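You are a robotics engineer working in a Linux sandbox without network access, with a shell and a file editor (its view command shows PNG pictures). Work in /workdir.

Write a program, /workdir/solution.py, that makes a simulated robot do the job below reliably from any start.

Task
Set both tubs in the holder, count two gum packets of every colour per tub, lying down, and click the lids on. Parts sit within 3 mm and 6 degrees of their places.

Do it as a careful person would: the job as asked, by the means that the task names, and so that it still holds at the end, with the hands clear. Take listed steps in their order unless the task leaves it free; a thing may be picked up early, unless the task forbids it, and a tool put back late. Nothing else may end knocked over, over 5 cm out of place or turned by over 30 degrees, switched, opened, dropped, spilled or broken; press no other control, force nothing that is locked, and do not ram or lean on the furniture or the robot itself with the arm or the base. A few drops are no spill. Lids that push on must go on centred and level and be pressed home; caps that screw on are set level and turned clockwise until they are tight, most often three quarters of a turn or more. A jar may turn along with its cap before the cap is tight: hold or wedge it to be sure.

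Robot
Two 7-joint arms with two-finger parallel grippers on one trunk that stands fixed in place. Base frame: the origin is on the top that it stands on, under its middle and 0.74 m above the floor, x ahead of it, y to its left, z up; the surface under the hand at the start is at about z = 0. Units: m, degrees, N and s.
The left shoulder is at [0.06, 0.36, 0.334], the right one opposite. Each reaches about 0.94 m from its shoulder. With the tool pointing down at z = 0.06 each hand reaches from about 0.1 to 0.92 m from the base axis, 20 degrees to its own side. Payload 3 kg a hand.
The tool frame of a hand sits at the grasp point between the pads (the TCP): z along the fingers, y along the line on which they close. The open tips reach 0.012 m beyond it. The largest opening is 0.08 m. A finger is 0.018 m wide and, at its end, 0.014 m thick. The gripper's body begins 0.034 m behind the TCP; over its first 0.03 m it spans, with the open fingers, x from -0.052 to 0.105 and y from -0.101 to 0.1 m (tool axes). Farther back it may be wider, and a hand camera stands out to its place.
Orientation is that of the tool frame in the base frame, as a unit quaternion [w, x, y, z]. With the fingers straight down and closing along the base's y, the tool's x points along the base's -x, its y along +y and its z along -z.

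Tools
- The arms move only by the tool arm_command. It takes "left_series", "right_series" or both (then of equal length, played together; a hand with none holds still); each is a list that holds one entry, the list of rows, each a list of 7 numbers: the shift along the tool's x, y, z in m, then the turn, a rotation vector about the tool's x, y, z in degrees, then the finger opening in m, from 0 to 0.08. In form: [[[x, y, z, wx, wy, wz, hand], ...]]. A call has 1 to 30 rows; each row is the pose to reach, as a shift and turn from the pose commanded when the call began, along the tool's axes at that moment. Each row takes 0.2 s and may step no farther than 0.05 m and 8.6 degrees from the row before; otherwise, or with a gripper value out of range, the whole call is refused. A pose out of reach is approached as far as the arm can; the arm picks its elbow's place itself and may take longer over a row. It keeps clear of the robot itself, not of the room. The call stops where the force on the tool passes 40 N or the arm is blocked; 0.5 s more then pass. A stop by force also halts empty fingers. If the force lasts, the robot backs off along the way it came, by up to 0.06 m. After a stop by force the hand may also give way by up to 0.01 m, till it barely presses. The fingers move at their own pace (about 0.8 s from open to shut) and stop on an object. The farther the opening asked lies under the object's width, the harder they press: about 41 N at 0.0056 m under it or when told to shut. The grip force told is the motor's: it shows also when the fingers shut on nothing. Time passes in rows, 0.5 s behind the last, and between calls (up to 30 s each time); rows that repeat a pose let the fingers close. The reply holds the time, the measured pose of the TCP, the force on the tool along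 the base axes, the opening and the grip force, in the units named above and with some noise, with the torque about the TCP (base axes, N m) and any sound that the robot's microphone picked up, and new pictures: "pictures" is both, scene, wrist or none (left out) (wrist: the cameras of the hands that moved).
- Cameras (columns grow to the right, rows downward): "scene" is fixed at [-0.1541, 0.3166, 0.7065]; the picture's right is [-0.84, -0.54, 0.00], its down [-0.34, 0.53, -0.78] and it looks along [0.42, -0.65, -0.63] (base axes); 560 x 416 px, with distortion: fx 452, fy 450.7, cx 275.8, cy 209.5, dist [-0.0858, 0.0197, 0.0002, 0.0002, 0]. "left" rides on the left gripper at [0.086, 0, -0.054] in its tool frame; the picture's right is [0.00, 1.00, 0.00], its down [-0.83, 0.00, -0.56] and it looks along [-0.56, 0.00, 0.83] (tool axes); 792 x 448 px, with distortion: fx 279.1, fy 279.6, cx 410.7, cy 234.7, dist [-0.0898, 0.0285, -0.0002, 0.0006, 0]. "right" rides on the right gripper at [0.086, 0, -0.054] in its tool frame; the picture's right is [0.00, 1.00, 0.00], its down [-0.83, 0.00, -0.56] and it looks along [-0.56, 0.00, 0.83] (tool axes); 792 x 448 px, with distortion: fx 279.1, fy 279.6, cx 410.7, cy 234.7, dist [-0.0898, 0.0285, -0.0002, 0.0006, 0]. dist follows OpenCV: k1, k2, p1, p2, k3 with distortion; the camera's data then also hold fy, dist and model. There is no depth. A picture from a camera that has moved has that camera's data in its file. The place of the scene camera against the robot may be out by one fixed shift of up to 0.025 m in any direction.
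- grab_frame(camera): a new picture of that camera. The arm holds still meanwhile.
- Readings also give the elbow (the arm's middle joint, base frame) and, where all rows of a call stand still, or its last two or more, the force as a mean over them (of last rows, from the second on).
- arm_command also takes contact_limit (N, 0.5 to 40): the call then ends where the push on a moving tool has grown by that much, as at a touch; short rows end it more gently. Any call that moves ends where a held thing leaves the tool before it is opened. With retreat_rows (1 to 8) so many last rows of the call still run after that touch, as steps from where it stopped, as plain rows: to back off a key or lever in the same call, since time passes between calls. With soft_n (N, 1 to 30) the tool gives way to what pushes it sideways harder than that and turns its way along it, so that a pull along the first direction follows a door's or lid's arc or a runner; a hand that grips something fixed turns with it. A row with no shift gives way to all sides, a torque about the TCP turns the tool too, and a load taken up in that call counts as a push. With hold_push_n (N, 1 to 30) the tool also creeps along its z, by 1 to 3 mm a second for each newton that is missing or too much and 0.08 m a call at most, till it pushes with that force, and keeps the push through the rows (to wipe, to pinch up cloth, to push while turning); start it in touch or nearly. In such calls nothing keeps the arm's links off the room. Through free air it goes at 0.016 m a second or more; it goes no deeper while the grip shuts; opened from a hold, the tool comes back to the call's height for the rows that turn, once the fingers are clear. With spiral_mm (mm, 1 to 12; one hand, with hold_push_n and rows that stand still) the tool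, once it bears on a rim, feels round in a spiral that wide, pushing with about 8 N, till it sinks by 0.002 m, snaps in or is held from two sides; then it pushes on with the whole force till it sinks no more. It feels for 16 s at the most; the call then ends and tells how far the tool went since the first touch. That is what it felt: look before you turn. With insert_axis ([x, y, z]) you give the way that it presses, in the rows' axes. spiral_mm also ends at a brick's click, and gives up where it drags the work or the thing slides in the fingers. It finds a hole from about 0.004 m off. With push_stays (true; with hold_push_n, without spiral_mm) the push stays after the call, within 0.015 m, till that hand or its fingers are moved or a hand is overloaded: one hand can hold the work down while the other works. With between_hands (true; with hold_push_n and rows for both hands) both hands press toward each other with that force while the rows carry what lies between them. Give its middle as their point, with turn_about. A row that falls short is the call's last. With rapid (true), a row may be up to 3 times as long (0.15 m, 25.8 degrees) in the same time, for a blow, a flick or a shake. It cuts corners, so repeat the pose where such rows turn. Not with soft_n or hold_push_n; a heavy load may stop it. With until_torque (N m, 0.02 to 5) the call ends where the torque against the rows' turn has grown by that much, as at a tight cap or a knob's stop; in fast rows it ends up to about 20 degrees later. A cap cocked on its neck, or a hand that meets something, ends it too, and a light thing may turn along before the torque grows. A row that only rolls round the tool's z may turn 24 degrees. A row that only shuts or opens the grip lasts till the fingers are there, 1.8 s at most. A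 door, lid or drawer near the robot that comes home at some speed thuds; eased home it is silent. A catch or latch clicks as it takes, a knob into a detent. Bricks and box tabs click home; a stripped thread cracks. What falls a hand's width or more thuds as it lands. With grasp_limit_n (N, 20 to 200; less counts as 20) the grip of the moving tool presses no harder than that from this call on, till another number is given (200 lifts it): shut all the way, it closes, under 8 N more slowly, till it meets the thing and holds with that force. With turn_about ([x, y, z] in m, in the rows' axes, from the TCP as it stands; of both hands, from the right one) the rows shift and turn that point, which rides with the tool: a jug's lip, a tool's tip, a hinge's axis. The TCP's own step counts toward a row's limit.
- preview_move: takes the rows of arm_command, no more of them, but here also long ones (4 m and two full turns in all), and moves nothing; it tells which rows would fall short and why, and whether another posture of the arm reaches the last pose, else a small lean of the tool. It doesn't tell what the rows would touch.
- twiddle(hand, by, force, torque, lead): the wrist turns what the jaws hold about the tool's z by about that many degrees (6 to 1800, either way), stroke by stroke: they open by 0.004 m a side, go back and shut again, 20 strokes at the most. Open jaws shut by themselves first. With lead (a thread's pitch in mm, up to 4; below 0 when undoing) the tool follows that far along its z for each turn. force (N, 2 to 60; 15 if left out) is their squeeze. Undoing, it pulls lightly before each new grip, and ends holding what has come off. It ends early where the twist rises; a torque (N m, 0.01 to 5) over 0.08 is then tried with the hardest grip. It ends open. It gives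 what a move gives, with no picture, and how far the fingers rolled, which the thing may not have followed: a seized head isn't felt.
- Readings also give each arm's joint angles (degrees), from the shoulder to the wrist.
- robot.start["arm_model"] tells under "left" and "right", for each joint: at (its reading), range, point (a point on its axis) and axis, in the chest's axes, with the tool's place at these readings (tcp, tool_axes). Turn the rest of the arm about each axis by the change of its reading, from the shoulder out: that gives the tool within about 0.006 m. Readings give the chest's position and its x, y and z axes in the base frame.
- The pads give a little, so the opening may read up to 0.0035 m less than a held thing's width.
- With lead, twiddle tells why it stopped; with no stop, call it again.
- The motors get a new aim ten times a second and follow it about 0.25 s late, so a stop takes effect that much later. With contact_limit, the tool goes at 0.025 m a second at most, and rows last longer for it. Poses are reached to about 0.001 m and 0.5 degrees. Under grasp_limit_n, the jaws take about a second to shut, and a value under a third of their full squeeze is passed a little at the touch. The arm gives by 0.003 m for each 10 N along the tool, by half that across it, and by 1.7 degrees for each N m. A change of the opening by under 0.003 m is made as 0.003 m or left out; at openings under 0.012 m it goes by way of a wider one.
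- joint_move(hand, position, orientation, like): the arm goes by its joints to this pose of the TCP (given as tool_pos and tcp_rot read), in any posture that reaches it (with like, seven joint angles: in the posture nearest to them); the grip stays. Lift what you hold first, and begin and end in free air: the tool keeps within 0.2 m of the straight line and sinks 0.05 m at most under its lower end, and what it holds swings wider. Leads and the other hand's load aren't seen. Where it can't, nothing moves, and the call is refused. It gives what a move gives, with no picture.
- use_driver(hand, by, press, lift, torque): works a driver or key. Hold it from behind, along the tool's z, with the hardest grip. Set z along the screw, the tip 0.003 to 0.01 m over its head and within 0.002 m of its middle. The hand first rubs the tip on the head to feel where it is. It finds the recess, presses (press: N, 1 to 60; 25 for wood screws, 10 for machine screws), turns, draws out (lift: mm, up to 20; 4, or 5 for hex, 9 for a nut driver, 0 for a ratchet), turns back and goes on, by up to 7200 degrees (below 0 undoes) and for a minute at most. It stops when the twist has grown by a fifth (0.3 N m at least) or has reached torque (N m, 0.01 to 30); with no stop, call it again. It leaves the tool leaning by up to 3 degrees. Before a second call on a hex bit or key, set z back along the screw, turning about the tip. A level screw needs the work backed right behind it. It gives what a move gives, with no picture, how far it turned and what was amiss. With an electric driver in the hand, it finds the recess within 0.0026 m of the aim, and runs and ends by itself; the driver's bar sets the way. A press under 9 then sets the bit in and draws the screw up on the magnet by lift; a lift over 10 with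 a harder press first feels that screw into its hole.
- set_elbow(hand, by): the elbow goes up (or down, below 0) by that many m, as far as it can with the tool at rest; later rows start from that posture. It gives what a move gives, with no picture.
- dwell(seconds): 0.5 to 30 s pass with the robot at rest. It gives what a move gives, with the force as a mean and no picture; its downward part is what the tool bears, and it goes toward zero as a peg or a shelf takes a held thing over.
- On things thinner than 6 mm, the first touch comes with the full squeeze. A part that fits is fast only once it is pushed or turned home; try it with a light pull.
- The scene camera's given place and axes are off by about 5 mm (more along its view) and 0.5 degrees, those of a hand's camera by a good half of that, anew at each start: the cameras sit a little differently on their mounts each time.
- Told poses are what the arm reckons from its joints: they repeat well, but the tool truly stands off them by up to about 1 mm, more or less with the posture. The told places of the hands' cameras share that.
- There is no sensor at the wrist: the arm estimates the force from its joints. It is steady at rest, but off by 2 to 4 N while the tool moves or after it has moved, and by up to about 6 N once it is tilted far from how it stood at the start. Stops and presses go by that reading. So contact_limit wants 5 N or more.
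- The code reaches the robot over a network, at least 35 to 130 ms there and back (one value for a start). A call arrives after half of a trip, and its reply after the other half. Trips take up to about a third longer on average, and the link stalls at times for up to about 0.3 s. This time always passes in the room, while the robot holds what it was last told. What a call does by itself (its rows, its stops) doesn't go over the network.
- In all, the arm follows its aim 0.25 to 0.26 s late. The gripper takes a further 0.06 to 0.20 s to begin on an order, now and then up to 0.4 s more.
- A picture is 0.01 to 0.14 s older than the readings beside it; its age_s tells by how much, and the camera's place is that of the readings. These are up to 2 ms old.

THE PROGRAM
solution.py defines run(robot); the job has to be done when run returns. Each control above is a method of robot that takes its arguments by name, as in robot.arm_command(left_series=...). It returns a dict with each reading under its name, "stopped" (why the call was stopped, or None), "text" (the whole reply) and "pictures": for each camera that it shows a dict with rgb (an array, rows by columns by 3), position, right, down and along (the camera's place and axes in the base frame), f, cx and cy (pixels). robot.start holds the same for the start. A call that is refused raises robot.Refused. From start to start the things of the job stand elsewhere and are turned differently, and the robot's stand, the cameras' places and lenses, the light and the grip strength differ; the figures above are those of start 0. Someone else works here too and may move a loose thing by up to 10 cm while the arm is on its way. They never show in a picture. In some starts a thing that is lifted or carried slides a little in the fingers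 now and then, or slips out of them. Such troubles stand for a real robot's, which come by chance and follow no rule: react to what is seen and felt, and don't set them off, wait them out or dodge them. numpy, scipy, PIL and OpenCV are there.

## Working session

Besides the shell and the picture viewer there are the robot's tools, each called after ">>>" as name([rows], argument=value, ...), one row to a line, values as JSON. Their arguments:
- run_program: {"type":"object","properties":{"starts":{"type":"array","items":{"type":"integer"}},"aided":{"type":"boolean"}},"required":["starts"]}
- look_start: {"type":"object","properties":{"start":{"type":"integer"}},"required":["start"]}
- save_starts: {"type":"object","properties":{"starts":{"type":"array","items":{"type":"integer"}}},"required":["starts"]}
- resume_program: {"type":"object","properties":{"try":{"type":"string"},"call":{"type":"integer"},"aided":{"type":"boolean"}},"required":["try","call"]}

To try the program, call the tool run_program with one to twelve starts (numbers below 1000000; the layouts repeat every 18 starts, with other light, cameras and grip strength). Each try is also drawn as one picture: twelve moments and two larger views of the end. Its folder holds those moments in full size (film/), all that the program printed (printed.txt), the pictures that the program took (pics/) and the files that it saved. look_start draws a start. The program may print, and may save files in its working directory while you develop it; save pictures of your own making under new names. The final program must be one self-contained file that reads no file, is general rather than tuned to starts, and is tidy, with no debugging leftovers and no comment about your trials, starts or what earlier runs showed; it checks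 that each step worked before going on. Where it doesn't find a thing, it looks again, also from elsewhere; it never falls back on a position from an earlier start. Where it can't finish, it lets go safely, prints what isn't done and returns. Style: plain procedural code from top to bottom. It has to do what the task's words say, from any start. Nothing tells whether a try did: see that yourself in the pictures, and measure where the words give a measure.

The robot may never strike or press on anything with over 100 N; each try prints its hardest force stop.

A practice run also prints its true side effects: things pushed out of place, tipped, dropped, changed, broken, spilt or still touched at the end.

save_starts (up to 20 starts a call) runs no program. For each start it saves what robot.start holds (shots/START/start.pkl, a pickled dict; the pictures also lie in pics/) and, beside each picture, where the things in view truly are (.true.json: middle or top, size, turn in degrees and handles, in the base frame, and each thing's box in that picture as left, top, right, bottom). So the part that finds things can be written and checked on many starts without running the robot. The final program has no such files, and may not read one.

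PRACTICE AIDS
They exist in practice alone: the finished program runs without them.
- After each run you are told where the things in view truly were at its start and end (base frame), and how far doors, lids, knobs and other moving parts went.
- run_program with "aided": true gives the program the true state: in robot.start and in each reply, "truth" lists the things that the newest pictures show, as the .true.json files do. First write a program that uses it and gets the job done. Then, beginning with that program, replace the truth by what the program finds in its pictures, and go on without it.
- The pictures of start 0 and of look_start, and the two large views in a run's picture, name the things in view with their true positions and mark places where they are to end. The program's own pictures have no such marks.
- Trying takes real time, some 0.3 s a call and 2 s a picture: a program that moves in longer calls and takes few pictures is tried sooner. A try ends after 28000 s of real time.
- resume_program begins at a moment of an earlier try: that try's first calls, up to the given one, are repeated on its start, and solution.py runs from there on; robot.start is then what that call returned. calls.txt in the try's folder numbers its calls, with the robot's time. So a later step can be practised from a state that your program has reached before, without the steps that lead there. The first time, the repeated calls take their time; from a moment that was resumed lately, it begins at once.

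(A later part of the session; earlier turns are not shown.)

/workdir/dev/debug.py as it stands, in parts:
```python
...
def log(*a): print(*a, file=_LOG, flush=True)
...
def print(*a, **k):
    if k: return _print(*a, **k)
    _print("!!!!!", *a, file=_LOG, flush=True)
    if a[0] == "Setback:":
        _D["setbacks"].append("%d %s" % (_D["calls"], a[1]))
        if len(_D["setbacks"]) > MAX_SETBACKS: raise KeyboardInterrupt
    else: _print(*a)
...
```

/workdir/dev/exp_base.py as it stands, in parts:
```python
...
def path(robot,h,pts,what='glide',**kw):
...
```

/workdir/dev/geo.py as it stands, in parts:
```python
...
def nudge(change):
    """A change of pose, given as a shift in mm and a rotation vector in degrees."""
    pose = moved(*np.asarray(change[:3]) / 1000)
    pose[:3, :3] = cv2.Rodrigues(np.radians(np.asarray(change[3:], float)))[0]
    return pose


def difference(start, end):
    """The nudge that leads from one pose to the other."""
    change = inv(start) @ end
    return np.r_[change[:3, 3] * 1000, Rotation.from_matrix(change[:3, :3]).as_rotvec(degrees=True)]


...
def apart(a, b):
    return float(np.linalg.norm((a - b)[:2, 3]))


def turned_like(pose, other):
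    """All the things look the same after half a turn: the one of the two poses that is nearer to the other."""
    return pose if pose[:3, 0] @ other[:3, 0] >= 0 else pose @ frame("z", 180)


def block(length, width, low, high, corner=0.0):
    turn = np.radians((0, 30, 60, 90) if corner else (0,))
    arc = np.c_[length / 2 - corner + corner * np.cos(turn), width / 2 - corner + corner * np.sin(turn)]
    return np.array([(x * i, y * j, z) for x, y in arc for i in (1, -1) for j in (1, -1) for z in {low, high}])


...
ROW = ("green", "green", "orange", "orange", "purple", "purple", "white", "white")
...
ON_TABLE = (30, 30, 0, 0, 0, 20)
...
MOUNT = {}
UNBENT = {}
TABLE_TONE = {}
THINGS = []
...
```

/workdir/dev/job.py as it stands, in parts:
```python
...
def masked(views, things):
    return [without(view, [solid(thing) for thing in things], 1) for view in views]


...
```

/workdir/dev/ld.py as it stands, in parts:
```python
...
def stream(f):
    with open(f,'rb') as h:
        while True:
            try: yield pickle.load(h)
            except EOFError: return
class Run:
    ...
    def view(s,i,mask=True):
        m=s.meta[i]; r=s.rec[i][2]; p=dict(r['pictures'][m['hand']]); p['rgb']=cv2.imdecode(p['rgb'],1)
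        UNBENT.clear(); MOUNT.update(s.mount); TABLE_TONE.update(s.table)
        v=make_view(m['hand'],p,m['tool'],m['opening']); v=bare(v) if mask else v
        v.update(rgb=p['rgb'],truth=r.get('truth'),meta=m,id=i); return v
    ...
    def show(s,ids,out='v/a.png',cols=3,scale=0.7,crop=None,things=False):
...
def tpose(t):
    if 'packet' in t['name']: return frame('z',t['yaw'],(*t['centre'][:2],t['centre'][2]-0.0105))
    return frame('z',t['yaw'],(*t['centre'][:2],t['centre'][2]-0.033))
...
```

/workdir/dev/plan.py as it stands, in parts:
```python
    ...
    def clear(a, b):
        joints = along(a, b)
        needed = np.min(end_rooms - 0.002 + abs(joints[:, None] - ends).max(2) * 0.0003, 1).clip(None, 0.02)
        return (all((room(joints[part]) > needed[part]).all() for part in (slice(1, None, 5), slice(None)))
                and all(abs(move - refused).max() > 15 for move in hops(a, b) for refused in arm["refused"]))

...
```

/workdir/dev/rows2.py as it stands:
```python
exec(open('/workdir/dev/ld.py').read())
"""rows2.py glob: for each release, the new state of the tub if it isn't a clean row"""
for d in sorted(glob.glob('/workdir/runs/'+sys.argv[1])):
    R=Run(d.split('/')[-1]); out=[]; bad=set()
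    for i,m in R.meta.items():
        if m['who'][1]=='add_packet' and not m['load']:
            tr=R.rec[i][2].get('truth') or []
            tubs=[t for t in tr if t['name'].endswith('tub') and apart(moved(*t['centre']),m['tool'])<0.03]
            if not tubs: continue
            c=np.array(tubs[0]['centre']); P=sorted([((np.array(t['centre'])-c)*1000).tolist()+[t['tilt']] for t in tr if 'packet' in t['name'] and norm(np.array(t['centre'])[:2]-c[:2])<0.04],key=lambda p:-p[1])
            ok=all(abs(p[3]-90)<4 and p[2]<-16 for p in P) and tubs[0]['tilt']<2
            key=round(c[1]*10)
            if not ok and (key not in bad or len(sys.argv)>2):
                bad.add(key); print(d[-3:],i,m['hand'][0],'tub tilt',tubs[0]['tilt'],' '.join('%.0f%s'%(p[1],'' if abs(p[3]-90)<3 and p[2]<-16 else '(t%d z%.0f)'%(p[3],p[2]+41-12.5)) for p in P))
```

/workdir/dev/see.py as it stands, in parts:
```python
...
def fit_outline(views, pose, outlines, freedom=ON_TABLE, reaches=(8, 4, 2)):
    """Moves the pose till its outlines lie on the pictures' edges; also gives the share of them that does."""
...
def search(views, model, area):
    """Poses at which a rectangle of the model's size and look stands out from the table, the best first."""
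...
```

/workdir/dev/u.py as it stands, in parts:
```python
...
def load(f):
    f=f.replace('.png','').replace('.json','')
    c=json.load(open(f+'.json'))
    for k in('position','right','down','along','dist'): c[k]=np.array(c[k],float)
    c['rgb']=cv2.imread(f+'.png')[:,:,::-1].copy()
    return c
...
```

View /workdir/v/a.png

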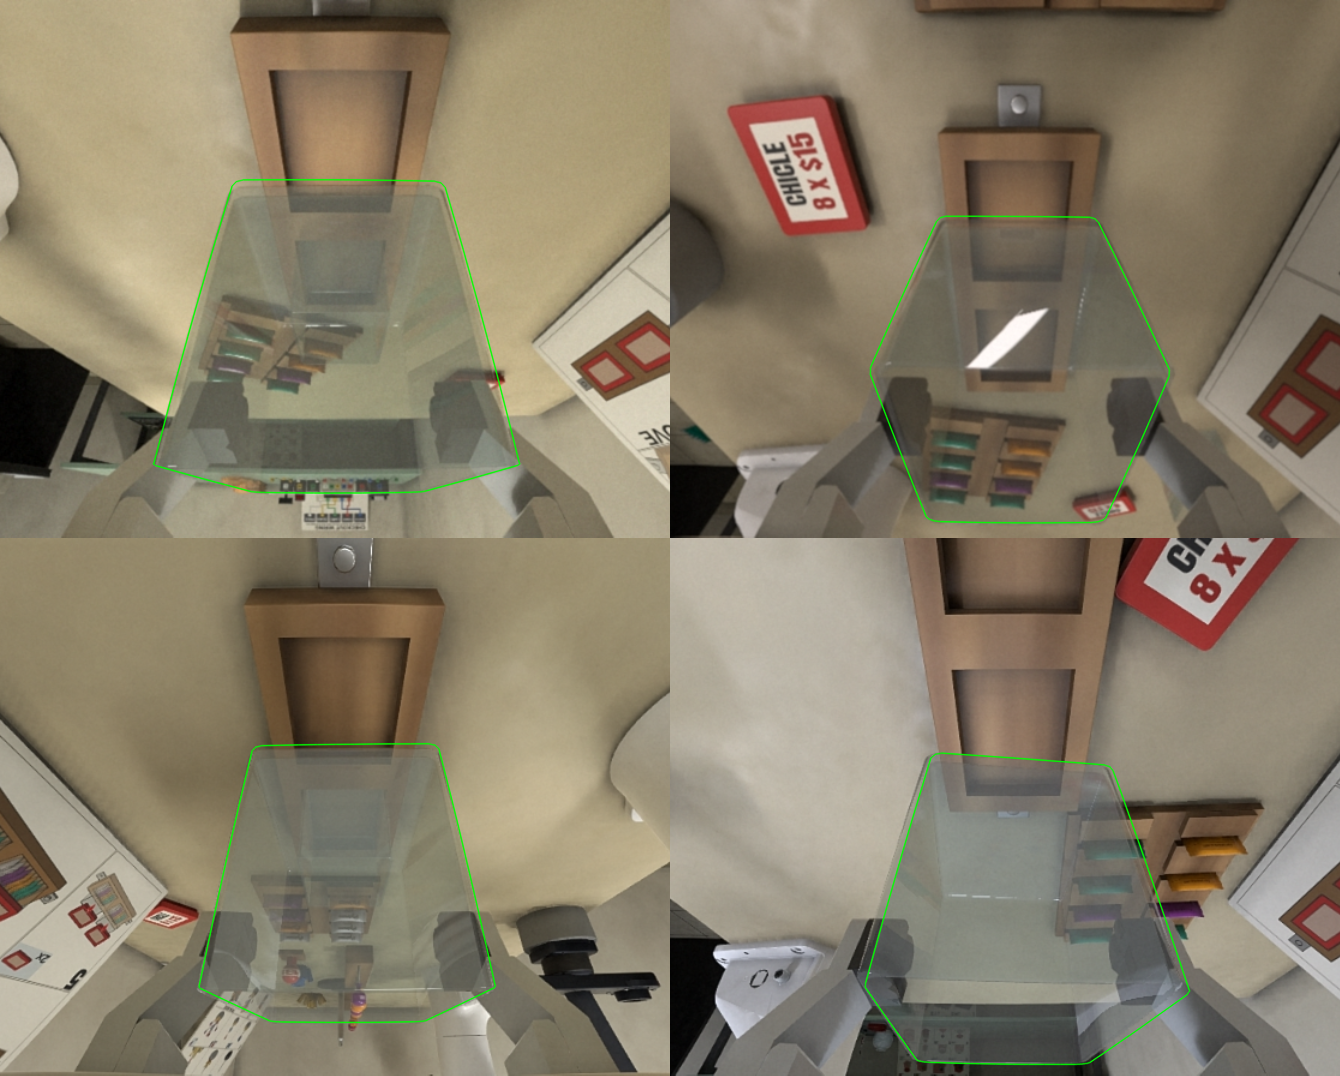

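```bash
cd /workdir; cat > dev/t23.py <<'E'
from ld import *
import pickle
data=[]
for d in sorted(glob.glob('/workdir/runs/01[468]_*')):
    try: R=Run(os.path.basename(d))
    except Exception as e: continue
    ids=[i for i in R.ids('come_down') if 'seat_tub' in R.meta[i]['who'] or 'fetch' in R.meta[i]['who']]
    first=min(R.ids('add_packet')+[10**6])
    for i in sorted(R.meta):
        m=R.meta[i]
        if i>first-3 or not ('come_down' in m['who'] or m['load']): continue
        v=R.view(i)
        if not v['truth']: continue
        ts=[t for t in v['truth'] if t['name'].endswith('tub')]
        if not ts: continue
        t=min(ts,key=lambda t:norm(np.array(t['centre'][:2])-v['tool'][:2,3]))
        if norm(np.array(t['centre'][:2])-v['tool'][:2,3])>0.03 or t.get('tilt',0)>2: continue
        kind='held' if m['load'] else ('ready' if v['tool'][2,3]<0.1 else 'hover')
        if m['load'] and m['load']['kind']!='tub': continue
        THINGS[:]=[dict(x) for x in m['things']]
        others=[x for x in THINGS if x['pose'] is not None and x['kind'] not in ROW and apart(x['pose'],tpose(t))>0.03 and not (kind=='held')]
        v=masked([v],others)[0]
        data.append(dict(name=os.path.basename(d),kind=kind,view={k:v[k] for k in v if k not in('meta','truth')},true=tpose(t),mount=dict(MOUNT),table=dict(TABLE_TONE)))
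        data[-1]['view']['tone']=v['tone'].astype(np.float16); del data[-1]['view']['rgb']
pickle.dump(data,open('/tmp/tubviews.pkl','wb')); print(len(data),[sum(x['kind']==k for x in data) for k in ('hover','ready','held')])
E
export OMP_NUM_THREADS=1; cd dev; time python3 t23.py
```

```text
266 [93, 84, 89]
real	0m34.692s
user	0m28.973s
sys	0m4.520s
```

```bash
cd /workdir; cat > dev/t24.py <<'E'
from ld import *
data=pickle.load(open('/tmp/tubviews.pkl','rb'))
for x in data: x['view']['tone']=x['view']['tone'].astype(np.float32)
def setup(x): UNBENT.clear(); MOUNT.update(x['mount']); TABLE_TONE.update(x['table'])
def trial(outl,kind,freedom=ON_TABLE,reaches=(10,5,2),noise=3):
    rng=np.random.default_rng(0); E=[]
    for x in data:
        if x['kind']!=kind: continue
        setup(x); v=x['view']; T=turned_like(x['true'],v['tool'])
        g=T@nudge(rng.normal(size=6)*np.array([noise,1 if kind!='held' else 0,0,0,0,1 if kind!='held' else 0]))
        p,s=fit_outline([v],g,outl,freedom,reaches); E.append([*difference(T,p)[[0,1,5]],s])
    E=np.array(E); return 'x mean %.2f sd %.2f max %.1f | y sd %.2f | yaw sd %.2f | sup %.2f min %.2f'%(E[:,0].mean(),E[:,0].std(),abs(E[:,0]).max(),E[:,1].std(),E[:,2].std(),E[:,3].mean(),E[:,3].min())
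if __name__=='__main__':
  cue=(-15,-15,0)
  for nm,sh in (('now',block(0.078,0.058,0,0.066,0.004)),('b1',block(0.078,0.058,0.001,0.066,0.004)),('b2',block(0.078,0.058,0.002,0.066,0.004)),('b3',block(0.078,0.058,0.003,0.066,0.004)),
              ('b2t',block(0.078,0.058,0.002,0.065,0.004))):
    for kind in ('hover','ready','held'):
        print(nm,kind,trial([(sh,cue)],kind,ON_TABLE if kind!='held' else (8,0,0,0,0,0)))
E
export OMP_NUM_THREADS=1; cd dev; time python3 t24.py
```

```text
now hover x mean -0.85 sd 1.48 max 5.2 | y sd 1.10 | yaw sd 0.47 | sup 0.66 min 0.39
now ready x mean -0.55 sd 1.46 max 5.5 | y sd 1.39 | yaw sd 2.15 | sup 0.67 min 0.28
now held x mean -0.59 sd 1.69 max 8.9 | y sd 0.00 | yaw sd 0.00 | sup 0.48 min 0.04
b1 hover x mean -0.80 sd 1.45 max 4.7 | y sd 1.10 | yaw sd 0.47 | sup 0.66 min 0.32
b1 ready x mean -0.42 sd 1.44 max 4.6 | y sd 1.41 | yaw sd 2.12 | sup 0.66 min 0.27
b1 held x mean -0.22 sd 1.66 max 8.9 | y sd 0.00 | yaw sd 0.00 | sup 0.47 min 0.05
b2 hover x mean -0.75 sd 1.43 max 4.2 | y sd 1.10 | yaw sd 0.47 | sup 0.65 min 0.32
b2 ready x mean -0.44 sd 1.37 max 3.8 | y sd 1.13 | yaw sd 1.00 | sup 0.65 min 0.27
b2 held x mean -0.03 sd 1.77 max 9.0 | y sd 0.00 | yaw sd 0.00 | sup 0.46 min 0.05
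b3 hover x mean -0.67 sd 1.39 max 3.6 | y sd 1.10 | yaw sd 0.47 | sup 0.66 min 0.36
b3 ready x mean -0.39 sd 1.42 max 4.9 | y sd 1.08 | yaw sd 0.59 | sup 0.65 min 0.28
b3 held x mean 0.32 sd 1.79 max 9.1 | y sd 0.00 | yaw sd 0.00 | sup 0.46 min 0.05
b2t hover x mean -1.12 sd 1.24 max 4.2 | y sd 1.17 | yaw sd 0.58 | sup 0.66 min 0.42
b2t ready x mean -0.85 sd 1.35 max 3.8 | y sd 1.20 | yaw sd 0.98 | sup 0.63 min 0.27
b2t held x mean -0.05 sd 1.77 max 9.1 | y sd 0.00 | yaw sd 0.00 | sup 0.45 min 0.04
real	0m25.024s
user	0m23.271s
sys	0m1.085s
```

```bash
cd /workdir; cat > dev/t25.py <<'E'
from ld import *
for n in ('016_start133','018_start144','018_start146','018_start147','018_start149','018_start151'):
    d=f'/workdir/runs/{n}'; rec=list(stream(d+'/rec.pkl'))
    L=[l.split() for l in open(d+'/log.txt') if l[0].isdigit()]
    print(n)
    for l in L:
        if l[2] in('lower<seat_tub','feel_round<seat_tub'):
            i=int(l[0]); r=rec[i][2]; p=rec[i-1][2]; h='left' if 'left_series' in rec[i][1] else 'right'
            z=r[h+'_tool_pos'][2]
            if z<0.0625: continue
            ts=[t for t in r.get('truth') or [] if t['name'].endswith('tub')]
            t=min(ts,key=lambda t:norm(np.array(t['centre'][:2])-r[h+'_tool_pos'][:2])) if ts else None
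            print('  ',i,l[2][:5],r[h+'_tool_pos'],'dT',np.round(np.array(r[h+'_wrist_torque'])-p[h+'_wrist_torque'],2),'dF',np.round(np.array(r[h+'_ft_force'])-p[h+'_ft_force'],1),t and (t['centre'],t.get('tilt')))
E
cd dev; python3 t25.py
```

```text
016_start133
   86 lower [0.3205, -0.3781, 0.072] dT [ 0.04 -0.16 -0.02] dF [-0.5  0.4  0.2] ([0.321, -0.374, 0.053], 0)
   87 lower [0.3205, -0.3782, 0.0716] dT [-0.04  0.09 -0.09] dF [ 0.7 -0.8 -0.6] ([0.321, -0.374, 0.053], 1)
   88 feel_ [0.3176, -0.3839, 0.0649] dT [-0.24 -0.43 -0.21] dF [16.5 -5.7  5.1] ([0.318, -0.377, 0.047], 10)
   107 lower [0.3207, -0.378, 0.071] dT [ 0.11 -0.16 -0.14] dF [-0.6  0.   0.3] ([0.321, -0.374, 0.052], 1)
   108 lower [0.3208, -0.3783, 0.0705] dT [ 0.04  0.04 -0.02] dF [ 0.4 -0.7  0.9] ([0.321, -0.374, 0.052], 2)
   109 feel_ [0.3192, -0.3786, 0.0652] dT [-0.07  0.06  0.01] dF [ 1.2 -0.2 -0.6] ([0.319, -0.371, 0.048], 10)
018_start144
   89 lower [0.3193, -0.2682, 0.0705] dT [-0.17  0.11 -0.06] dF [ 1.6  2.5 -0.2] ([0.319, -0.279, 0.051], 0)
   109 lower [0.3209, -0.3919, 0.0723] dT [-0.08  0.04  0.04] dF [ 0.3  0.9 -0.4] ([0.321, -0.386, 0.053], 0)
   110 lower [0.3209, -0.3919, 0.0724] dT [-0.04  0.03  0.  ] dF [-0.2 -0.1 -0.4] ([0.321, -0.386, 0.053], 0)
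018_start146
   69 lower [0.3216, 0.0211, 0.0714] dT [ 0.13 -0.15 -0.04] dF [-1.5 -2.6  3.2] ([0.322, 0.024, 0.052], 1)
   70 lower [0.3206, 0.0206, 0.0708] dT [0.1  0.01 0.06] dF [-0.8  0.2 -0.9] ([0.321, 0.024, 0.052], 0)
   86 lower [0.3212, -0.0825, 0.0699] dT [0.03 0.25 0.15] dF [-0.1  0.1  2.4] ([0.321, -0.081, 0.051], 0)
   87 lower [0.3212, -0.0825, 0.0698] dT [ 0.01  0.   -0.05] dF [0.2 0.  0.3] ([0.321, -0.081, 0.051], 0)
018_start147
   94 lower [0.3194, 0.0283, 0.072] dT [ 0.14 -0.09  0.01] dF [-1.  -1.7  0.2] ([0.319, 0.021, 0.053], 0)
   95 lower [0.3192, 0.0283, 0.072] dT [-0.15  0.06  0.  ] dF [ 0.7  0.8 -0.6] ([0.319, 0.021, 0.053], 0)
   121 lower [0.3215, 0.1225, 0.0698] dT [-0.01 -0.1  -0.01] dF [-1.2 -1.5 -0.4] ([0.321, 0.123, 0.051], 1)
018_start149
   79 lower [0.2719, 0.0218, 0.071] dT [-0.12  0.07 -0.03] dF [ 0.7 -2.3  1.9] ([0.272, 0.024, 0.052], 0)
   80 lower [0.2707, 0.0219, 0.0702] dT [ 0.03 -0.08  0.11] dF [-0.1  3.5  2. ] ([0.271, 0.024, 0.052], 2)
   81 feel_ [0.269, 0.0193, 0.0648] dT [ 0.16  0.36 -0.18] dF [ 3.7 -1.3 -2.2] ([0.269, 0.024, 0.048], 10)
   84 lower [0.2707, 0.0262, 0.0666] dT [-0.36 -0.22 -0.09] dF [-1.7  1.6  2.1] ([0.271, 0.031, 0.049], 8)
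   85 lower [0.2707, 0.0262, 0.0665] dT [ 0.21  0.14 -0.05] dF [ 2.1 -0.3  1.6] ([0.271, 0.031, 0.049], 9)
   86 feel_ [0.2682, 0.0235, 0.0653] dT [ 0.18 -0.29  0.58] dF [13.3 -8.2  3.8] ([0.269, 0.028, 0.048], 10)
   106 lower [0.2715, 0.0218, 0.0705] dT [-0.09 -0.05  0.14] dF [-1.3  1.1  2.7] ([0.271, 0.023, 0.052], 0)
   107 lower [0.2716, 0.0215, 0.0704] dT [-0.21 -0.1  -0.16] dF [ 0.2 -0.1 -0.9] ([0.272, 0.023, 0.052], 0)
018_start151
   70 lower [0.3199, -0.483, 0.0713] dT [-0.12 -0.02  0.01] dF [ 0.7  0.7 -0.3] ([0.32, -0.485, 0.053], 1)
   71 lower [0.3201, -0.4831, 0.0713] dT [ 0.05 -0.13 -0.08] dF [-2.  -0.9  1.3] ([0.32, -0.485, 0.052], 1)
   72 feel_ [0.3203, -0.4787, 0.0643] dT [-0.02  0.27  0.09] dF [ 2.3 -0.5  1.9] ([0.32, -0.483, 0.047], 10)
   75 lower [0.3204, -0.4783, 0.0652] dT [ 0.06 -0.12  0.03] dF [-1.   0.2 -2. ] ([0.32, -0.482, 0.048], 9)
   76 lower [0.3204, -0.4783, 0.0648] dT [-0.05 -0.08  0.02] dF [-0.2 -0.5  2.7] ([0.321, -0.482, 0.047], 9)
   96 lower [0.3214, -0.3775, 0.0718] dT [0.11 0.01 0.06] dF [-0.2  0.   2.4] ([0.321, -0.373, 0.053], 0)
   97 lower [0.321, -0.3788, 0.0704] dT [ 0.01  0.05 -0.18] dF [0.4 0.2 0.2] ([0.321, -0.373, 0.052], 2)
   98 feel_ [0.3204, -0.3768, 0.0648] dT [-0.02  0.02 -0.12] dF [-1.7 -3.5  4.4] ([0.32, -0.369, 0.048], 11)
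   101 lower [0.322, -0.3724, 0.0747] dT [-0.13  0.04 -0.02] dF [-0.7  1.5  1.9] ([0.322, -0.366, 0.057], 8)
   102 lower [0.3218, -0.3723, 0.0745] dT [ 0.14 -0.1   0.05] dF [-0.2 -1.6  0.7] ([0.322, -0.366, 0.057], 8)
   105 lower [0.3212, -0.3825, 0.0662] dT [-0.27 -0.02 -0.26] dF [-0.2  2.4  0.3] ([0.321, -0.376, 0.049], 7)
   106 lower [0.3211, -0.3823, 0.066] dT [-0.06 -0.01  0.  ] dF [0.5 0.5 0.3] ([0.321, -0.375, 0.048], 8)
   107 feel_ [0.319, -0.38, 0.0641] dT [ 0.52  0.24 -0.15] dF [-0.3 -0.3 10.7] ([0.319, -0.372, 0.047], 11)
```

```bash
cd /workdir; dev/lg 018_start160 504 520 200; echo; echo 148; dev/lg 018_start148 468 490 200
```

```text
504 t899 press_home<press_lid r [0.221, -0.0275, 0.0949] F [-1.6, -2.7, 19.4] op 0.0 [48, 2, 16, 161, -2, 17, -24]   
505 t900 rise<close_tub r [0.2203, -0.029, 0.1496] F [-0.3, -0.7, -1.3] op 0.0 [49, -10, 16, 162, 6, 28, -30]   
506 t902 snap<close_tub r [0.2204, -0.029, 0.1494] F [-0.2, -0.5, -1.2] op 0.0797 [49, -10, 16, 162, 6, 28, -30]   
     lids [('tub', [0.22, -0.029, 0.041], -90.0, 0)]
===== close_tub
== come_down ('lid', '(0.2887 0.2053 0.0000 y168.6)', ('right', (0.08, 0, 10, 0, 0.01, 0.0), 0), (4.7), 'None')
507 t906 hop<travel joint r [0.2991, 0.2033, 0.1399] F [-0.2, -0.7, -2.7] op 0.0797 [41, 29, 26, 112, -3, 44, 78] like-off 1  
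508 t907 snap<come_down r [0.299, 0.2032, 0.14] F [-0.4, -1.0, -2.6] op 0.0797 [41, 29, 26, 112, -3, 44, 78]   
     refit lid True [0.59] (0.2858 0.2076 0.0000 y160.8) moved 3.7  0.1s
509 t908 come_down<take r [0.2951, 0.2047, 0.0538] F [-1.3, -0.6, -1.7] op 0.0797 [45, 38, 21, 112, -5, 33, 86]   
510 t910 snap<come_down r [0.2949, 0.2049, 0.0543] F [-0.9, 0.0, -1.9] op 0.0797 [46, 38, 21, 112, -5, 33, 86]   
     refit lid True [0.39] (0.2818 0.2103 0.0000 y157.2) moved 4.8  0.1s
!!!!! Setback: there is no room at the lid
511 t911 rise<keep_trying r [0.2949, 0.2043, 0.1499] F [0.6, -2.5, -0.4] op 0.0797 [43, 27, 24, 113, -1, 43, 85]   
===== close_tub
== easing ('lid', '(0.2818 0.2103 0.0000 y157.2)', ('right', (0.02, 0, 0, 0, 0.015, 0.0), 0), (6.0), '(0.3148 0.2103 0.0000 y157.2)') 3s
== come_down ('lid', '(0.2818 0.2103 0.0000 y157.2)', ('right', (0.02, 0, 0, 0, 0.015, 0.0), 0), (6.0), '(0.3148 0.2103 0.0000 y157.2)')
512 t915 hop<travel joint r [0.296, 0.2043, 0.1397] F [-0.6, -0.2, -2.2] op 0.0797 [43, 28, 25, 113, -17, 42, 101] like-off 1  
513 t918 snap<come_down r [0.296, 0.2043, 0.1398] F [-0.6, -0.2, -2.1] op 0.0197 [43, 28, 25, 113, -17, 42, 101]   
     refit lid True [0.55] (0.2813 0.2091 0.0000 y161.1) moved 1.2  0.0s
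514 t919 come_down<shift r [0.2952, 0.2042, 0.0619] F [-0.3, -0.2, -2.3] op 0.0197 [46, 37, 21, 112, -22, 35, 101]   
515 t920 snap<come_down r [0.2947, 0.2045, 0.0624] F [-0.1, 0.5, -2.0] op 0.0197 [46, 37, 21, 112, -22, 35, 101]   
     refit lid True [0.47] (0.2796 0.2107 0.0000 y158.0) moved 2.3  0.1s
516 t921 shift<fetch r [0.2939, 0.205, 0.0399] F [0.3, 0.2, -1.6] op 0.0197 [48, 39, 19, 112, -23, 33, 105]   
517 t923 shift<fetch r [0.2936, 0.2052, 0.0273] F [0.0, 0.3, 0.7] op 0.0197 [49, 41, 18, 111, -23, 32, 105]  STOP r10 touch 
518 t924 shift<fetch r [0.2941, 0.2052, 0.0273] F [-0.7, -1.5, 3.7] op 0.0199 [49, 41, 18, 111, -23, 32, 105]   
519 t928 shift<fetch r [0.3294, 0.2051, 0.0271] F [-1.1, 1.3, 2.7] op 0.0197 [47, 43, 18, 107, -22, 33, 102]   
520 t929 shift<fetch r [0.3294, 0.2051, 0.0271] F [-1.2, 1.4, 2.9] op 0.0197 [47, 43, 18, 108, -22, 33, 102]   

148
468 t796 hop<travel joint l [0.5008, 0.3832, 0.2402] F [0.1, -2.6, 0.8] op 0.0279 [0, -11, -3, 146, 0, 45, -42] like-off 1  
469 t797 hop<travel joint l [0.5811, 0.3823, 0.1395] F [-1.1, -1.2, 0.5] op 0.0279 [0, 13, -2, 133, 1, 33, -43] like-off 3  
470 t799 snap<come_down l [0.581, 0.3823, 0.1397] F [-1.0, -1.3, 0.6] op 0.0796 [0, 13, -2, 133, 1, 33, -43]   
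     refit lid True [0.88] (0.5809 0.3842 0.0000 y140.0) moved 1.8  0.0s
471 t800 come_down<take l [0.5806, 0.3844, 0.0539] F [-1.0, -1.5, 1.7] op 0.0796 [-3, 25, 0, 132, 0, 23, -42]   
472 t801 snap<come_down l [0.5805, 0.3844, 0.0543] F [-0.8, -1.4, 1.7] op 0.0796 [-3, 25, 0, 132, 0, 23, -42]   
     refit lid True [0.67] (0.5806 0.3843 0.0000 y139.9) moved 0.3  0.0s
473 t803 take<fetch l [0.5811, 0.384, 0.0195] F [0.5, -1.1, 1.2] op 0.0796 [-3, 31, 0, 130, 0, 19, -42]   
474 t805 shut<take l [0.5809, 0.384, 0.0199] F [0.2, -1.7, 2.1] op 0.0573 [-3, 31, 0, 131, 0, 18, -43]   
475 t806 take<fetch l [0.5806, 0.3841, 0.0317] F [-0.5, -2.1, 0.9] op 0.0573 [-3, 29, 0, 131, 0, 20, -43]   
476 t808 rise<take l [0.5805, 0.3844, 0.1404] F [-0.9, -2.3, 0.4] op 0.0573 [-4, 13, 1, 133, 0, 33, -43]   
477 t809 hop<travel joint l [0.562, 0.3027, 0.168] F [-0.9, -0.9, 0.3] op 0.0137 [1, 8, 5, 136, -1, 36, -40] like-off 25 STOP stopped (left hand): the held thing left the tool; the commanded pose is n
!!!!! Setback: the lid is not in the left hand
===== close_tub
===== find_again
478 t813 hop<travel joint l [0.5819, 0.3024, 0.1999] F [-1.2, -2.2, 1.5] op 0.0 [4, 7, 2, 131, 0, 42, -174] like-off 4  
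479 t815 snap<views_from l [0.5819, 0.3025, 0.1999] F [-1.3, -2.2, 1.5] op 0.08 [4, 7, 2, 131, 0, 42, -174]   
480 t820 hop<travel joint l [0.5422, 0.3026, 0.2003] F [0.1, -1.6, -0.7] op 0.08 [17, 1, -11, 139, 1, 40, 6] like-off 25  
481 t821 snap<views_from l [0.5422, 0.3026, 0.2003] F [-0.1, -1.5, -0.6] op 0.08 [17, 1, -11, 139, 1, 40, 6]   
482 t824 hop<travel joint l [0.562, 0.3228, 0.2001] F [0.2, -2.2, 0.9] op 0.08 [13, 4, -9, 135, 1, 41, -87] like-off 9  
483 t825 snap<views_from l [0.562, 0.3228, 0.2001] F [0.0, -2.1, 1.2] op 0.08 [13, 4, -9, 136, 1, 41, -86]   
484 t828 hop<travel joint l [0.5564, 0.3325, 0.2001] F [0.3, -1.8, -0.5] op 0.08 [14, 3, -11, 137, 1, 40, 2] like-off 9  
485 t829 snap<views_from l [0.5563, 0.3325, 0.1999] F [0.2, -2.2, -0.6] op 0.08 [14, 3, -11, 137, 1, 40, 2]   
     refit lid True [1.0] (0.5767 0.3327 0.0000 y129.5) moved 0.3  0.0s
== come_down ('lid', '(0.5767 0.3327 0.0000 y129.5)', ('left', (0.08, 0, 0, 0, 0, 0.0), 0), (0.2), 'None')
486 t832 hop<travel joint l [0.5767, 0.3323, 0.1398] F [1.1, 0.1, 1.4] op 0.08 [6, 13, -2, 134, 0, 33, -48] like-off 0  
487 t832 snap<come_down l [0.5762, 0.3326, 0.1398] F [0.0, -1.1, 1.2] op 0.08 [6, 13, -2, 134, 0, 33, -48]   
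     refit lid True [0.88] (0.5776 0.3332 0.0000 y129.4) moved 1.0  0.0s
488 t834 come_down<take l [0.5776, 0.3329, 0.0544] F [-1.4, -1.1, 0.8] op 0.08 [4, 25, -1, 132, 2, 23, -49]   
489 t835 snap<come_down l [0.5775, 0.3328, 0.0546] F [-1.4, -1.2, 0.7] op 0.08 [4, 25, -1, 133, 2, 22, -49]   
     refit lid True [0.63] (0.5778 0.3340 0.0000 y129.5) moved 0.9  0.0s
490 t837 take<fetch l [0.5777, 0.3339, 0.0198] F [-1.2, -1.3, -0.1] op 0.08 [4, 30, -1, 131, 2, 19, -49]   
```

```bash
cd /workdir; python3 -c "
import sys; sys.path.insert(0,'dev')
from ld import *
R=Run('018_start160'); ids=[i for i in R.meta if i>=506][:9]; print(ids); R.show(ids,things=True,scale=0.75,crop=(100,0,700,380))
"; dev/lg 018_start160 521 560 200 | grep -v "^[0-9]"; grep -n "lid (" runs/018_start160/log.txt | head
```

```text
[506, 508, 510, 513, 515, 522, 528, 530, 536]
     refit lid True [0.3, 1.0, 0.39, 0.2, 0.37, 0.19, 0.16, 1.0] (0.3562 0.1945 0.0000 y158.4) moved 43.8  0.3s
== come_down ('lid', '(0.3562 0.1945 0.0000 y158.4)', ('left', (0.08, 0, 0, 0, 0, 0.0), 0), (1.7), 'None')
     refit lid True [0.98] (0.3549 0.1957 0.0000 y158.3) moved 1.8  0.0s
     refit lid True [0.62] (0.3540 0.1951 0.0000 y158.2) moved 1.1  0.0s
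     hold 
     lid hold [ 3.2728  0.      0.      0.     -0.6433  0.    ] [0.59] 
     lids [('tub', [0.219, -0.133, 0.041], -90.0, 0)]
     lids [('tub', [0.219, -0.133, 0.041], -90.0, 0)]
===== tidy_rack
===== tidy_rack
== come_down ('rack', '(0.1905 0.1709 0.0000 y69.1)', ('right', (0.06, 180, 0, 0, 0, 0.039), 0), (1.6), '(0.1482 0.1783 0.0000 y87.1)')
72:   lid (0.4492 -0.4489 0.0000 y168.9) 0.86
73:   lid (0.2887 0.2053 0.0000 y168.6) 0.71
```

View /workdir/v/a.png

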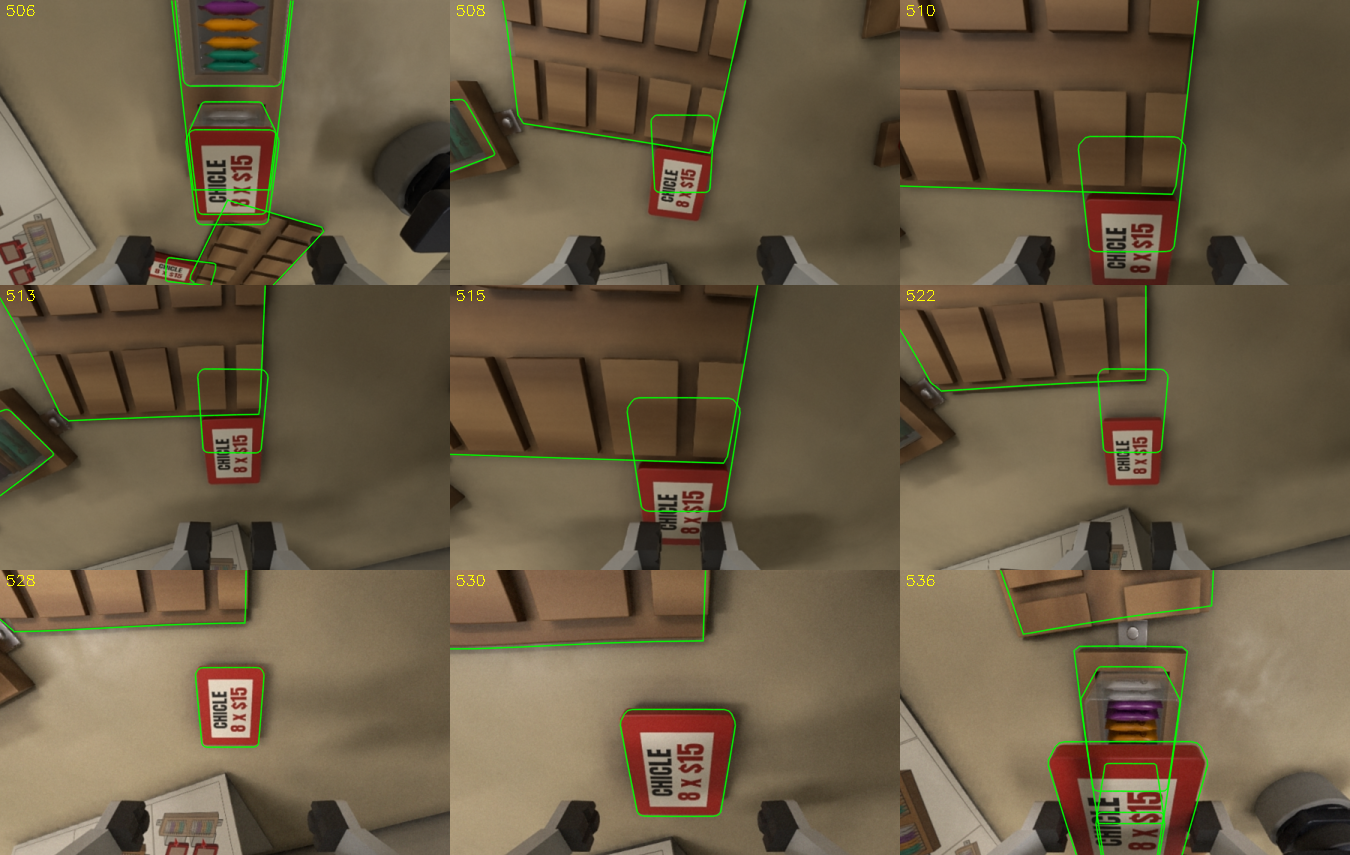

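```bash
cd /workdir; grep -n "easing\|refit rack" runs/018_start160/log.txt | cut -c1-220 | head -30; sed -n 66,76p runs/018_start160/log.txt; python3 - <<'E'
import sys; sys.path.insert(0,'dev')
from ld import *
rec=list(stream('runs/018_start160/rec.pkl')); last=None
for i,(n,k,r) in enumerate(rec):
    if isinstance(r,dict):
        for t in r.get('truth') or []:
            if t['name'].endswith('lid') and t['centre'][1]>0.1 and t['centre']!=last: print(i,t['centre'],t['yaw']); last=t['centre']
E
```

```text
58:     refit rack True [0.61] (0.2497 -0.3011 0.0000 y97.3) moved 3.1  0.0s
66:     refit rack True [0.71] (0.1469 0.1794 0.0000 y87.3) moved 2.0  0.0s
142:     refit rack True [0.65] (0.2484 -0.3021 0.0000 y97.6) moved 1.6  0.0s
168:     refit rack True [0.65] (0.2480 -0.3010 0.0000 y97.6) moved 1.2  0.0s
197:     refit rack True [0.51] (0.2494 -0.2994 0.0000 y97.5) moved 2.1  0.0s
231:     refit rack True [0.67] (0.1458 0.1799 0.0000 y87.3) moved 1.2  0.0s
263:     refit rack True [0.78] (0.1460 0.1793 0.0000 y87.3) moved 0.6  0.0s
293:     refit rack True [0.66] (0.1457 0.1792 0.0000 y87.2) moved 0.3  0.0s
322:     refit rack True [0.74] (0.1457 0.1795 0.0000 y87.2) moved 0.3  0.0s
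356:     refit rack True [0.6] (0.2488 -0.3017 0.0000 y97.7) moved 2.3  0.0s
391:     refit rack True [0.79] (0.2484 -0.3006 0.0000 y97.5) moved 1.2  0.0s
417:     refit rack True [0.67] (0.2474 -0.2989 0.0000 y97.5) moved 1.9  0.0s
446:     refit rack True [0.56] (0.2425 -0.3004 0.0000 y93.1) moved 5.1  0.0s
472:== easing ('rack', '(0.1457 0.1795 0.0000 y87.2)', ('right', (0.06, 180, 0, 0, 0, 0.039), 0), np.float64(2.0), '(0.1622 0.1509 0.0000 y69.2)') 12s
481:     refit rack True [0.68] (0.1468 0.1779 0.0000 y87.1) moved 2.0  0.0s
484:     refit rack True [0.55] (0.1468 0.1775 0.0000 y87.0) moved 0.5  0.0s
493:     refit rack True [0.59] (0.1618 0.1518 0.0000 y69.5) moved 0.2  0.0s
497:     refit rack True [0.66] (0.1626 0.1526 0.0000 y69.7) moved 1.1  0.0s
527:     refit rack True [0.68] (0.1628 0.1520 0.0000 y70.1) moved 0.6  0.0s
560:     refit rack True [0.66] (0.1608 0.1533 0.0000 y69.5) moved 2.3  0.0s
586:== easing ('rack', '(0.1608 0.1533 0.0000 y69.5)', ('right', (0.06, 180, 0, 0, 0, 0.039), 0), np.float64(1.6), '(0.1894 0.1698 0.0000 y69.5)') 3s
595:     refit rack True [0.59] (0.1619 0.1516 0.0000 y69.7) moved 2.0  0.0s
598:     refit rack True [0.53] (0.1630 0.1512 0.0000 y69.8) moved 1.2  0.0s
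607:     refit rack True [0.64] (0.1902 0.1694 0.0000 y69.3) moved 0.6  0.0s
611:     refit rack True [0.88] (0.1905 0.1709 0.0000 y69.1) moved 1.5  0.0s
645:     refit rack True [0.6] (0.2463 -0.3007 0.0000 y97.8) moved 3.8  0.0s
718:== easing ('lid', '(0.2818 0.2103 0.0000 y157.2)', ('right', (0.02, 0, 0, 0, 0.015, 0.0), 0), np.float64(6.0), '(0.3148 0.2103 0.0000 y157.2)') 3s
784:     refit rack True [0.62] (0.1902 0.1695 0.0000 y69.2) moved 1.4  0.0s
787:     refit rack True [0.53] (0.1913 0.1689 0.0000 y69.4) moved 1.3  0.0s
796:     refit rack True [0.69] (0.1500 0.1779 0.0000 y87.1) moved 1.3  0.0s
     refit rack True [0.71] (0.1469 0.1794 0.0000 y87.3) moved 2.0  0.0s
   card (0.5046 -0.0527 0.0000 y2.7) 0.69
   card (0.5073 0.7585 0.0000 y0.2) 0.62
   rack (0.2497 -0.3011 0.0000 y97.3) 0.77
   rack (0.1469 0.1794 0.0000 y87.3) 0.64
   holder (0.2204 -0.0808 0.0000 y90.2) 0.66
   lid (0.4492 -0.4489 0.0000 y168.9) 0.86
   lid (0.2887 0.2053 0.0000 y168.6) 0.71
   tub (0.3492 -0.1330 0.0000 y47.1) 0.62
   tub (0.3313 0.0490 0.0000 y29.3) 0.46
   green (0.2022 -0.2376 0.0085 y7.3) 0
```

```bash
cd /workdir; ls -d runs/0* | sed 's/_start.*//' | uniq -c | tr '\n' ' '; echo; grep -H "Setback" runs/0*/log.txt | sed 's/runs.//; s/.log.txt:!!!!! Setback://' | grep "not in the\|not where\|been moved\|is lost" | uniq -c; grep -l "held thing left" runs/*/log.txt
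```

```text
      1 runs/002       1 runs/003       9 runs/004       9 runs/005       1 runs/006       1 runs/007       6 runs/008       3 runs/009       3 runs/010       3 runs/011       6 runs/012       2 runs/013      12 runs/014       2 runs/015      12 runs/016       4 runs/017      12 runs/018       6 runs/019 
      2 011_start11 a white is not where it was
      1 011_start11/log.txt:    raise Setback(f"a {thing['kind']} is not where it was")
      1 011_start11/log.txt:<run_path>.Setback: a white is not where it was
      1 012_start2 a green is not where it was
      1 012_start2 a white is not where it was
      1 012_start2/log.txt:    raise Setback(f"a {thing['kind']} is not where it was")
      1 012_start2/log.txt:<run_path>.Setback: a white is not where it was
      1 012_start22 a tub has been moved
      2 012_start5 a tub is not where it was
      2 014_start108 a white is not where it was
      1 014_start108 a white has been moved
      3 014_start109 a lid is not where it was
      1 014_start109 a lid is lost
      1 014_start109 a lid is not where it was
      1 014_start109/log.txt:    raise Setback(f"a {thing['kind']} is not where it was")
      1 014_start109/log.txt:<run_path>.Setback: a lid is not where it was
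      3 014_start110 a white is not where it was
      1 014_start110/log.txt:    raise Setback(f"a {thing['kind']} is not where it was")
      1 014_start110/log.txt:<run_path>.Setback: a white is not where it was
      1 014_start112 the tub is not in the right hand
      1 014_start112 a white has been moved
      1 014_start114 a green is not where it was
      1 014_start114 a white is not where it was
      1 014_start114 a lid has been moved
      2 014_start114 a lid is not where it was
      1 014_start114/log.txt:    raise Setback(f"a {thing['kind']} is not where it was")
      1 014_start114/log.txt:<run_path>.Setback: a lid is not where it was
      1 016_start136 a tub is not where it was
      1 016_start138 a tub is not where it was
      1 016_start139 a green has been moved
      1 016_start141 a white is not where it was
      7 016_start142 a tub is not where it was
      1 016_start143 a tub has been moved
      1 018_start147 a tub has been moved
      1 018_start148 the lid is not in the left hand
      1 018_start149 a tub is not where it was
      1 018_start150 the purple is not in the left hand
      1 018_start150 a purple is lost
runs/009_start23/log.txt
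runs/014_start112/log.txt
runs/018_start148/log.txt
runs/018_start150/log.txt
```

```bash
cd /workdir; grep -B3 -A1 "held thing left" runs/009_start23/log.txt | cut -c1-230;  grep -B4 -A1 "held thing left" runs/018_start150/log.txt | cut -c1-230; grep -B3 -A1 "held thing left" runs/014_start112/log.txt | cut -c1-230; echo; for r in runs/016_* runs/018_*; do echo -n "$(basename $r): "; grep "^     hold err" $r/log.txt | awk '{gsub(/err\[/,""); e=sqrt($2*$2+$3*$3+$4*$4); if (e>3.5 || ($9+0<80 && $9+0>12)) printf "[%s %s %s %s t%s] ", $2,$3,$4,$6,$9}'; echo; done
```

```text
lower right 140.5 [0.2712, 0.0166, 0.0483] F [-0.3, 5.6, 0.4] op 0.0069 25.8  {}
    [(-26, 1, 16, 0, 180), (-3, 1, 30, 0, 91), (0, 1, 41, 90, 0), (8, -2, 16, 0, 180), (22, 1, 23, 1, 90), (32, 1, 23, 0, 90)]
    [(-26, 1, 16, 0, 180), (-3, 1, 30, 0, 91), (0, 1, 41, 90, 0), (8, -2, 16, 0, 180), (22, 1, 23, 1, 90), (32, 1, 23, 0, 90)]
lower right 155.7 [0.2704, 0.0153, 0.048] F [0.7, 0.8, 1.2] op 0.0 25.4 stopped in row 9 (right hand): the held thing left the tool; the comma {}
    [(-26, 1, 16, 0, 180), (0, 1, 41, 90, 0), (8, -2, 16, 0, 180), (10, 3, 24, 0, 0), (24, 1, 23, 0, 90), (32, 1, 23, 0, 90)]
310 t538 feel_down<add_packet arm_c l [0.3202, -0.385, 0.0578] F [-0.5, 1.9, -1.5] op 0.007 [66, 68, 9, 52, -9, 60, 73]   {'stops so far': '1, the hardest at 40 N'}
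311 t539 feel_down<add_packet arm_c l [0.3201, -0.3869, 0.0587] F [-0.8, 5.7, 0.7] op 0.007 [66, 67, 9, 52, -9, 59, 73]   {'stops so far': '1, the hardest at 40 N'}
312 t540 feel_down<add_packet arm_c l [0.3206, -0.3862, 0.0548] F [-1.1, 6.3, 2.8] op 0.007 [66, 68, 9, 53, -9, 59, 73]  STOP stopped in row 3 (left hand): the force on the tool changed by as much as was asked; the commanded pose 
313 t541 feel_down<add_packet arm_c l [0.3195, -0.3895, 0.0604] F [0.0, 3.4, 1.0] op 0.0071 [66, 67, 9, 52, -9, 59, 73]   {'stops so far': '1, the hardest at 40 N'}
314 t542 feel_down<add_packet arm_c l [0.3189, -0.3917, 0.0603] F [0.4, 1.1, 0.6] op 0.0 [66, 67, 9, 54, -9, 57, 73]  STOP stopped in row 2 (left hand): the held thing left the tool; the commanded pose is now the measured one {'st
!!!!! Setback: the purple is not in the left hand
83 t164 take<shift arm_c r [0.5548, 0.2395, 0.0682] F [-1.1, -0.4, -2.8] op 0.0025 [57, 63, -11, 58, 12, 59, 108]   
84 t166 rise<take arm_c r [0.5547, 0.2395, 0.1398] F [-1.7, -3.3, -2.2] op 0.0025 [58, 57, -12, 60, 11, 64, 108]   
85 t169 hop<travel joint r [0.455, 0.2592, 0.2335] F [0.9, 0.5, -2.4] op 0.0025 [55, 40, 3, 75, -2, 66, -23] like-off 2  
86 t171 hop<travel joint r [0.4614, 0.263, 0.2254] F [-1.4, -1.5, -1.7] op 0.0 [54, 42, 4, 72, -3, 67, -38] like-off 130 STOP stopped (right hand): the held thing left the tool; the commanded pose is now the measured one {'heard':
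!!!!! Setback: the tub is not in the right hand

016_start132: [3.1 -5.6 78.2 3.8 t90]] [-0.5 4.0 85.6 -0.4 t90]] 
016_start133: [-0.4 -3.5 -0.4 0.4 t0]] [-0.8 -3.8 0.1 0.3 t0]] [-1.0 -13.3 86.2 0.0 t90]] [1.0 7.0 86.1 0.3 t90]] 
016_start134: [-0.5 -4.2 86.0 -0.3 t90]] [-1.2 -11.0 86.4 -0.3 t90]] 
016_start135: [-1.8 -1.9 85.9 -0.5 t90]] [-4.1 -3.3 86.1 -0.7 t90]] 
016_start136: [0.5 9.5 86.4 -0.1 t90]] [1.9 -3.5 85.7 -1.6 t90]] [1.5 0.7 5.1 0.1 t93]] 
016_start137: [6.5 -14.7 85.6 0.3 t90]] [6.9 -15.0 85.8 0.1 t90]] 
016_start138: [1.7 -6.0 86.6 -0.3 t90]] [0.7 -5.5 86.3 -0.2 t90]] 
016_start139: [2.1 -5.7 85.7 0.1 t90]] [-0.7 0.0 8.0 0.0 t90]] [0.6 8.3 86.1 0.0 t90]] 
016_start140: [-1.7 -7.3 85.4 0.2 t90]] [-0.6 -5.2 85.8 0.1 t90]] 
016_start141: [1.0 -7.8 86.1 0.0 t90]] [1.0 -13.1 86.4 -1.0 t90]] 
016_start142: 
016_start143: [-1.0 -8.6 86.3 0.3 t90]] [-0.8 -11.6 86.3 0.2 t90]] 
018_start144: [-0.2 3.9 0.8 -0.7 t0]] [-0.5 -5.1 85.8 -0.1 t90]] [-0.9 -5.3 86.0 -1.0 t90]] 
018_start145: [-0.9 -7.3 86.3 0.2 t90]] [0.6 -7.9 86.1 0.1 t90]] 
018_start146: [-2.9 -6.1 86.0 0.2 t90]] [-4.7 -15.7 86.3 0.5 t90]] 
018_start147: [0.8 -3.5 -0.2 5.0 t0]] [-3.4 -5.5 85.9 0.0 t90]] [-1.8 -17.2 86.3 -0.1 t90]] 
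018_start148: [-0.2 -8.1 86.3 0.1 t90]] [1.0 -17.0 85.8 -0.2 t90]] 
018_start149: [-1.9 -6.4 85.9 0.5 t90]] [-2.9 -6.7 85.4 0.1 t90]] 
018_start150: [1.6 -4.7 86.0 1.0 t90]] [1.2 6.4 86.1 1.0 t90]] 
018_start151: [-0.2 -4.9 -0.4 0.4 t0]] [0.1 -6.6 86.0 -0.8 t90]] [-3.5 -0.5 1.0 -0.7 t90]] [-0.9 5.2 85.7 0.2 t90]] 
018_start152: [0.2 -8.1 85.6 1.6 t90]] [-0.9 -12.5 86.0 1.6 t90]] 
018_start157: [1.6 0.0 3.3 -0.2 t90]] [1.8 -4.7 86.3 -0.2 t90]] [-0.2 5.4 85.8 -0.1 t90]] 
018_start159: [-1.8 -8.2 85.8 0.1 t90]] [-1.9 -13.0 85.8 0.0 t90]] 
018_start160: [-0.3 -9.2 86.0 0.0 t90]] [-0.9 -15.5 85.9 0.2 t90]] 
```

```bash
cd /workdir; python3 - <<'E'
import glob,re,collections
import numpy as np
S=collections.defaultdict(list)
for f in glob.glob('runs/01[68]_*/log.txt'):
    z=None
    for l in open(f):
        if l[0].isdigit():
            m=re.search(r'\[([-\d.]+), ([-\d.]+), ([-\d.]+)\] F',l)
            if m: z=float(m[3]); who=l.split()[2]
        elif l.startswith('     refit'):
            p=l.split(); sup=eval(re.search(r'\[[^\]]*\]',l)[0])
            k=p[1] if p[1] in('lid','tub','rack','holder','white') else 'col'
            if p[2]=='True' and len(sup)==1: S[k,'near' if z<0.12 else 'hover' if z<0.17 else 'look'].append(sup[0])
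for k in sorted(S): print(k,len(S[k]),np.round(np.percentile(S[k],[0,2,5,10,25,50]),2))
E
python3 dev/rows2.py '016_*' | cut -c1-200 | head -30
```

```text
('col', 'hover') 286 [0.39 0.44 0.5  0.57 0.69 0.82]
('col', 'look') 6 [0.41 0.42 0.42 0.44 0.46 0.49]
('col', 'near') 281 [0.33 0.42 0.46 0.48 0.56 0.65]
('holder', 'look') 24 [0.7  0.72 0.75 0.79 0.92 0.97]
('lid', 'hover') 72 [0.55 0.56 0.63 0.75 0.85 0.94]
('lid', 'look') 1 [1. 1. 1. 1. 1. 1.]
('lid', 'near') 60 [0.39 0.47 0.5  0.51 0.55 0.62]
('rack', 'hover') 487 [0.46 0.49 0.53 0.55 0.6  0.66]
('rack', 'look') 49 [0.53 0.56 0.57 0.6  0.69 0.79]
('rack', 'near') 62 [0.4  0.41 0.43 0.44 0.5  0.6 ]
('tub', 'hover') 56 [0.4  0.43 0.45 0.48 0.55 0.66]
('tub', 'look') 57 [0.4  0.4  0.43 0.46 0.51 0.61]
('tub', 'near') 53 [0.39 0.4  0.46 0.48 0.58 0.68]
('white', 'hover') 100 [0.32 0.33 0.63 0.81 0.9  0.95]
('white', 'look') 1 [0.4 0.4 0.4 0.4 0.4 0.4]
('white', 'near') 97 [0.28 0.33 0.57 0.73 0.81 0.87]
132 116 r tub tilt 0 -6(t180 z4)
133 199 l tub tilt 0 20 12 -14(t0 z4)
135 508 r tub tilt 0 29 21 13 6(t0 z24) -7
136 303 l tub tilt 0 20(t0 z4)
137 225 r tub tilt 0 29 21 13 4(t66 z20) -6(t154 z8)
139 243 l tub tilt 0 29 21 13 7(t0 z24) -6
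```

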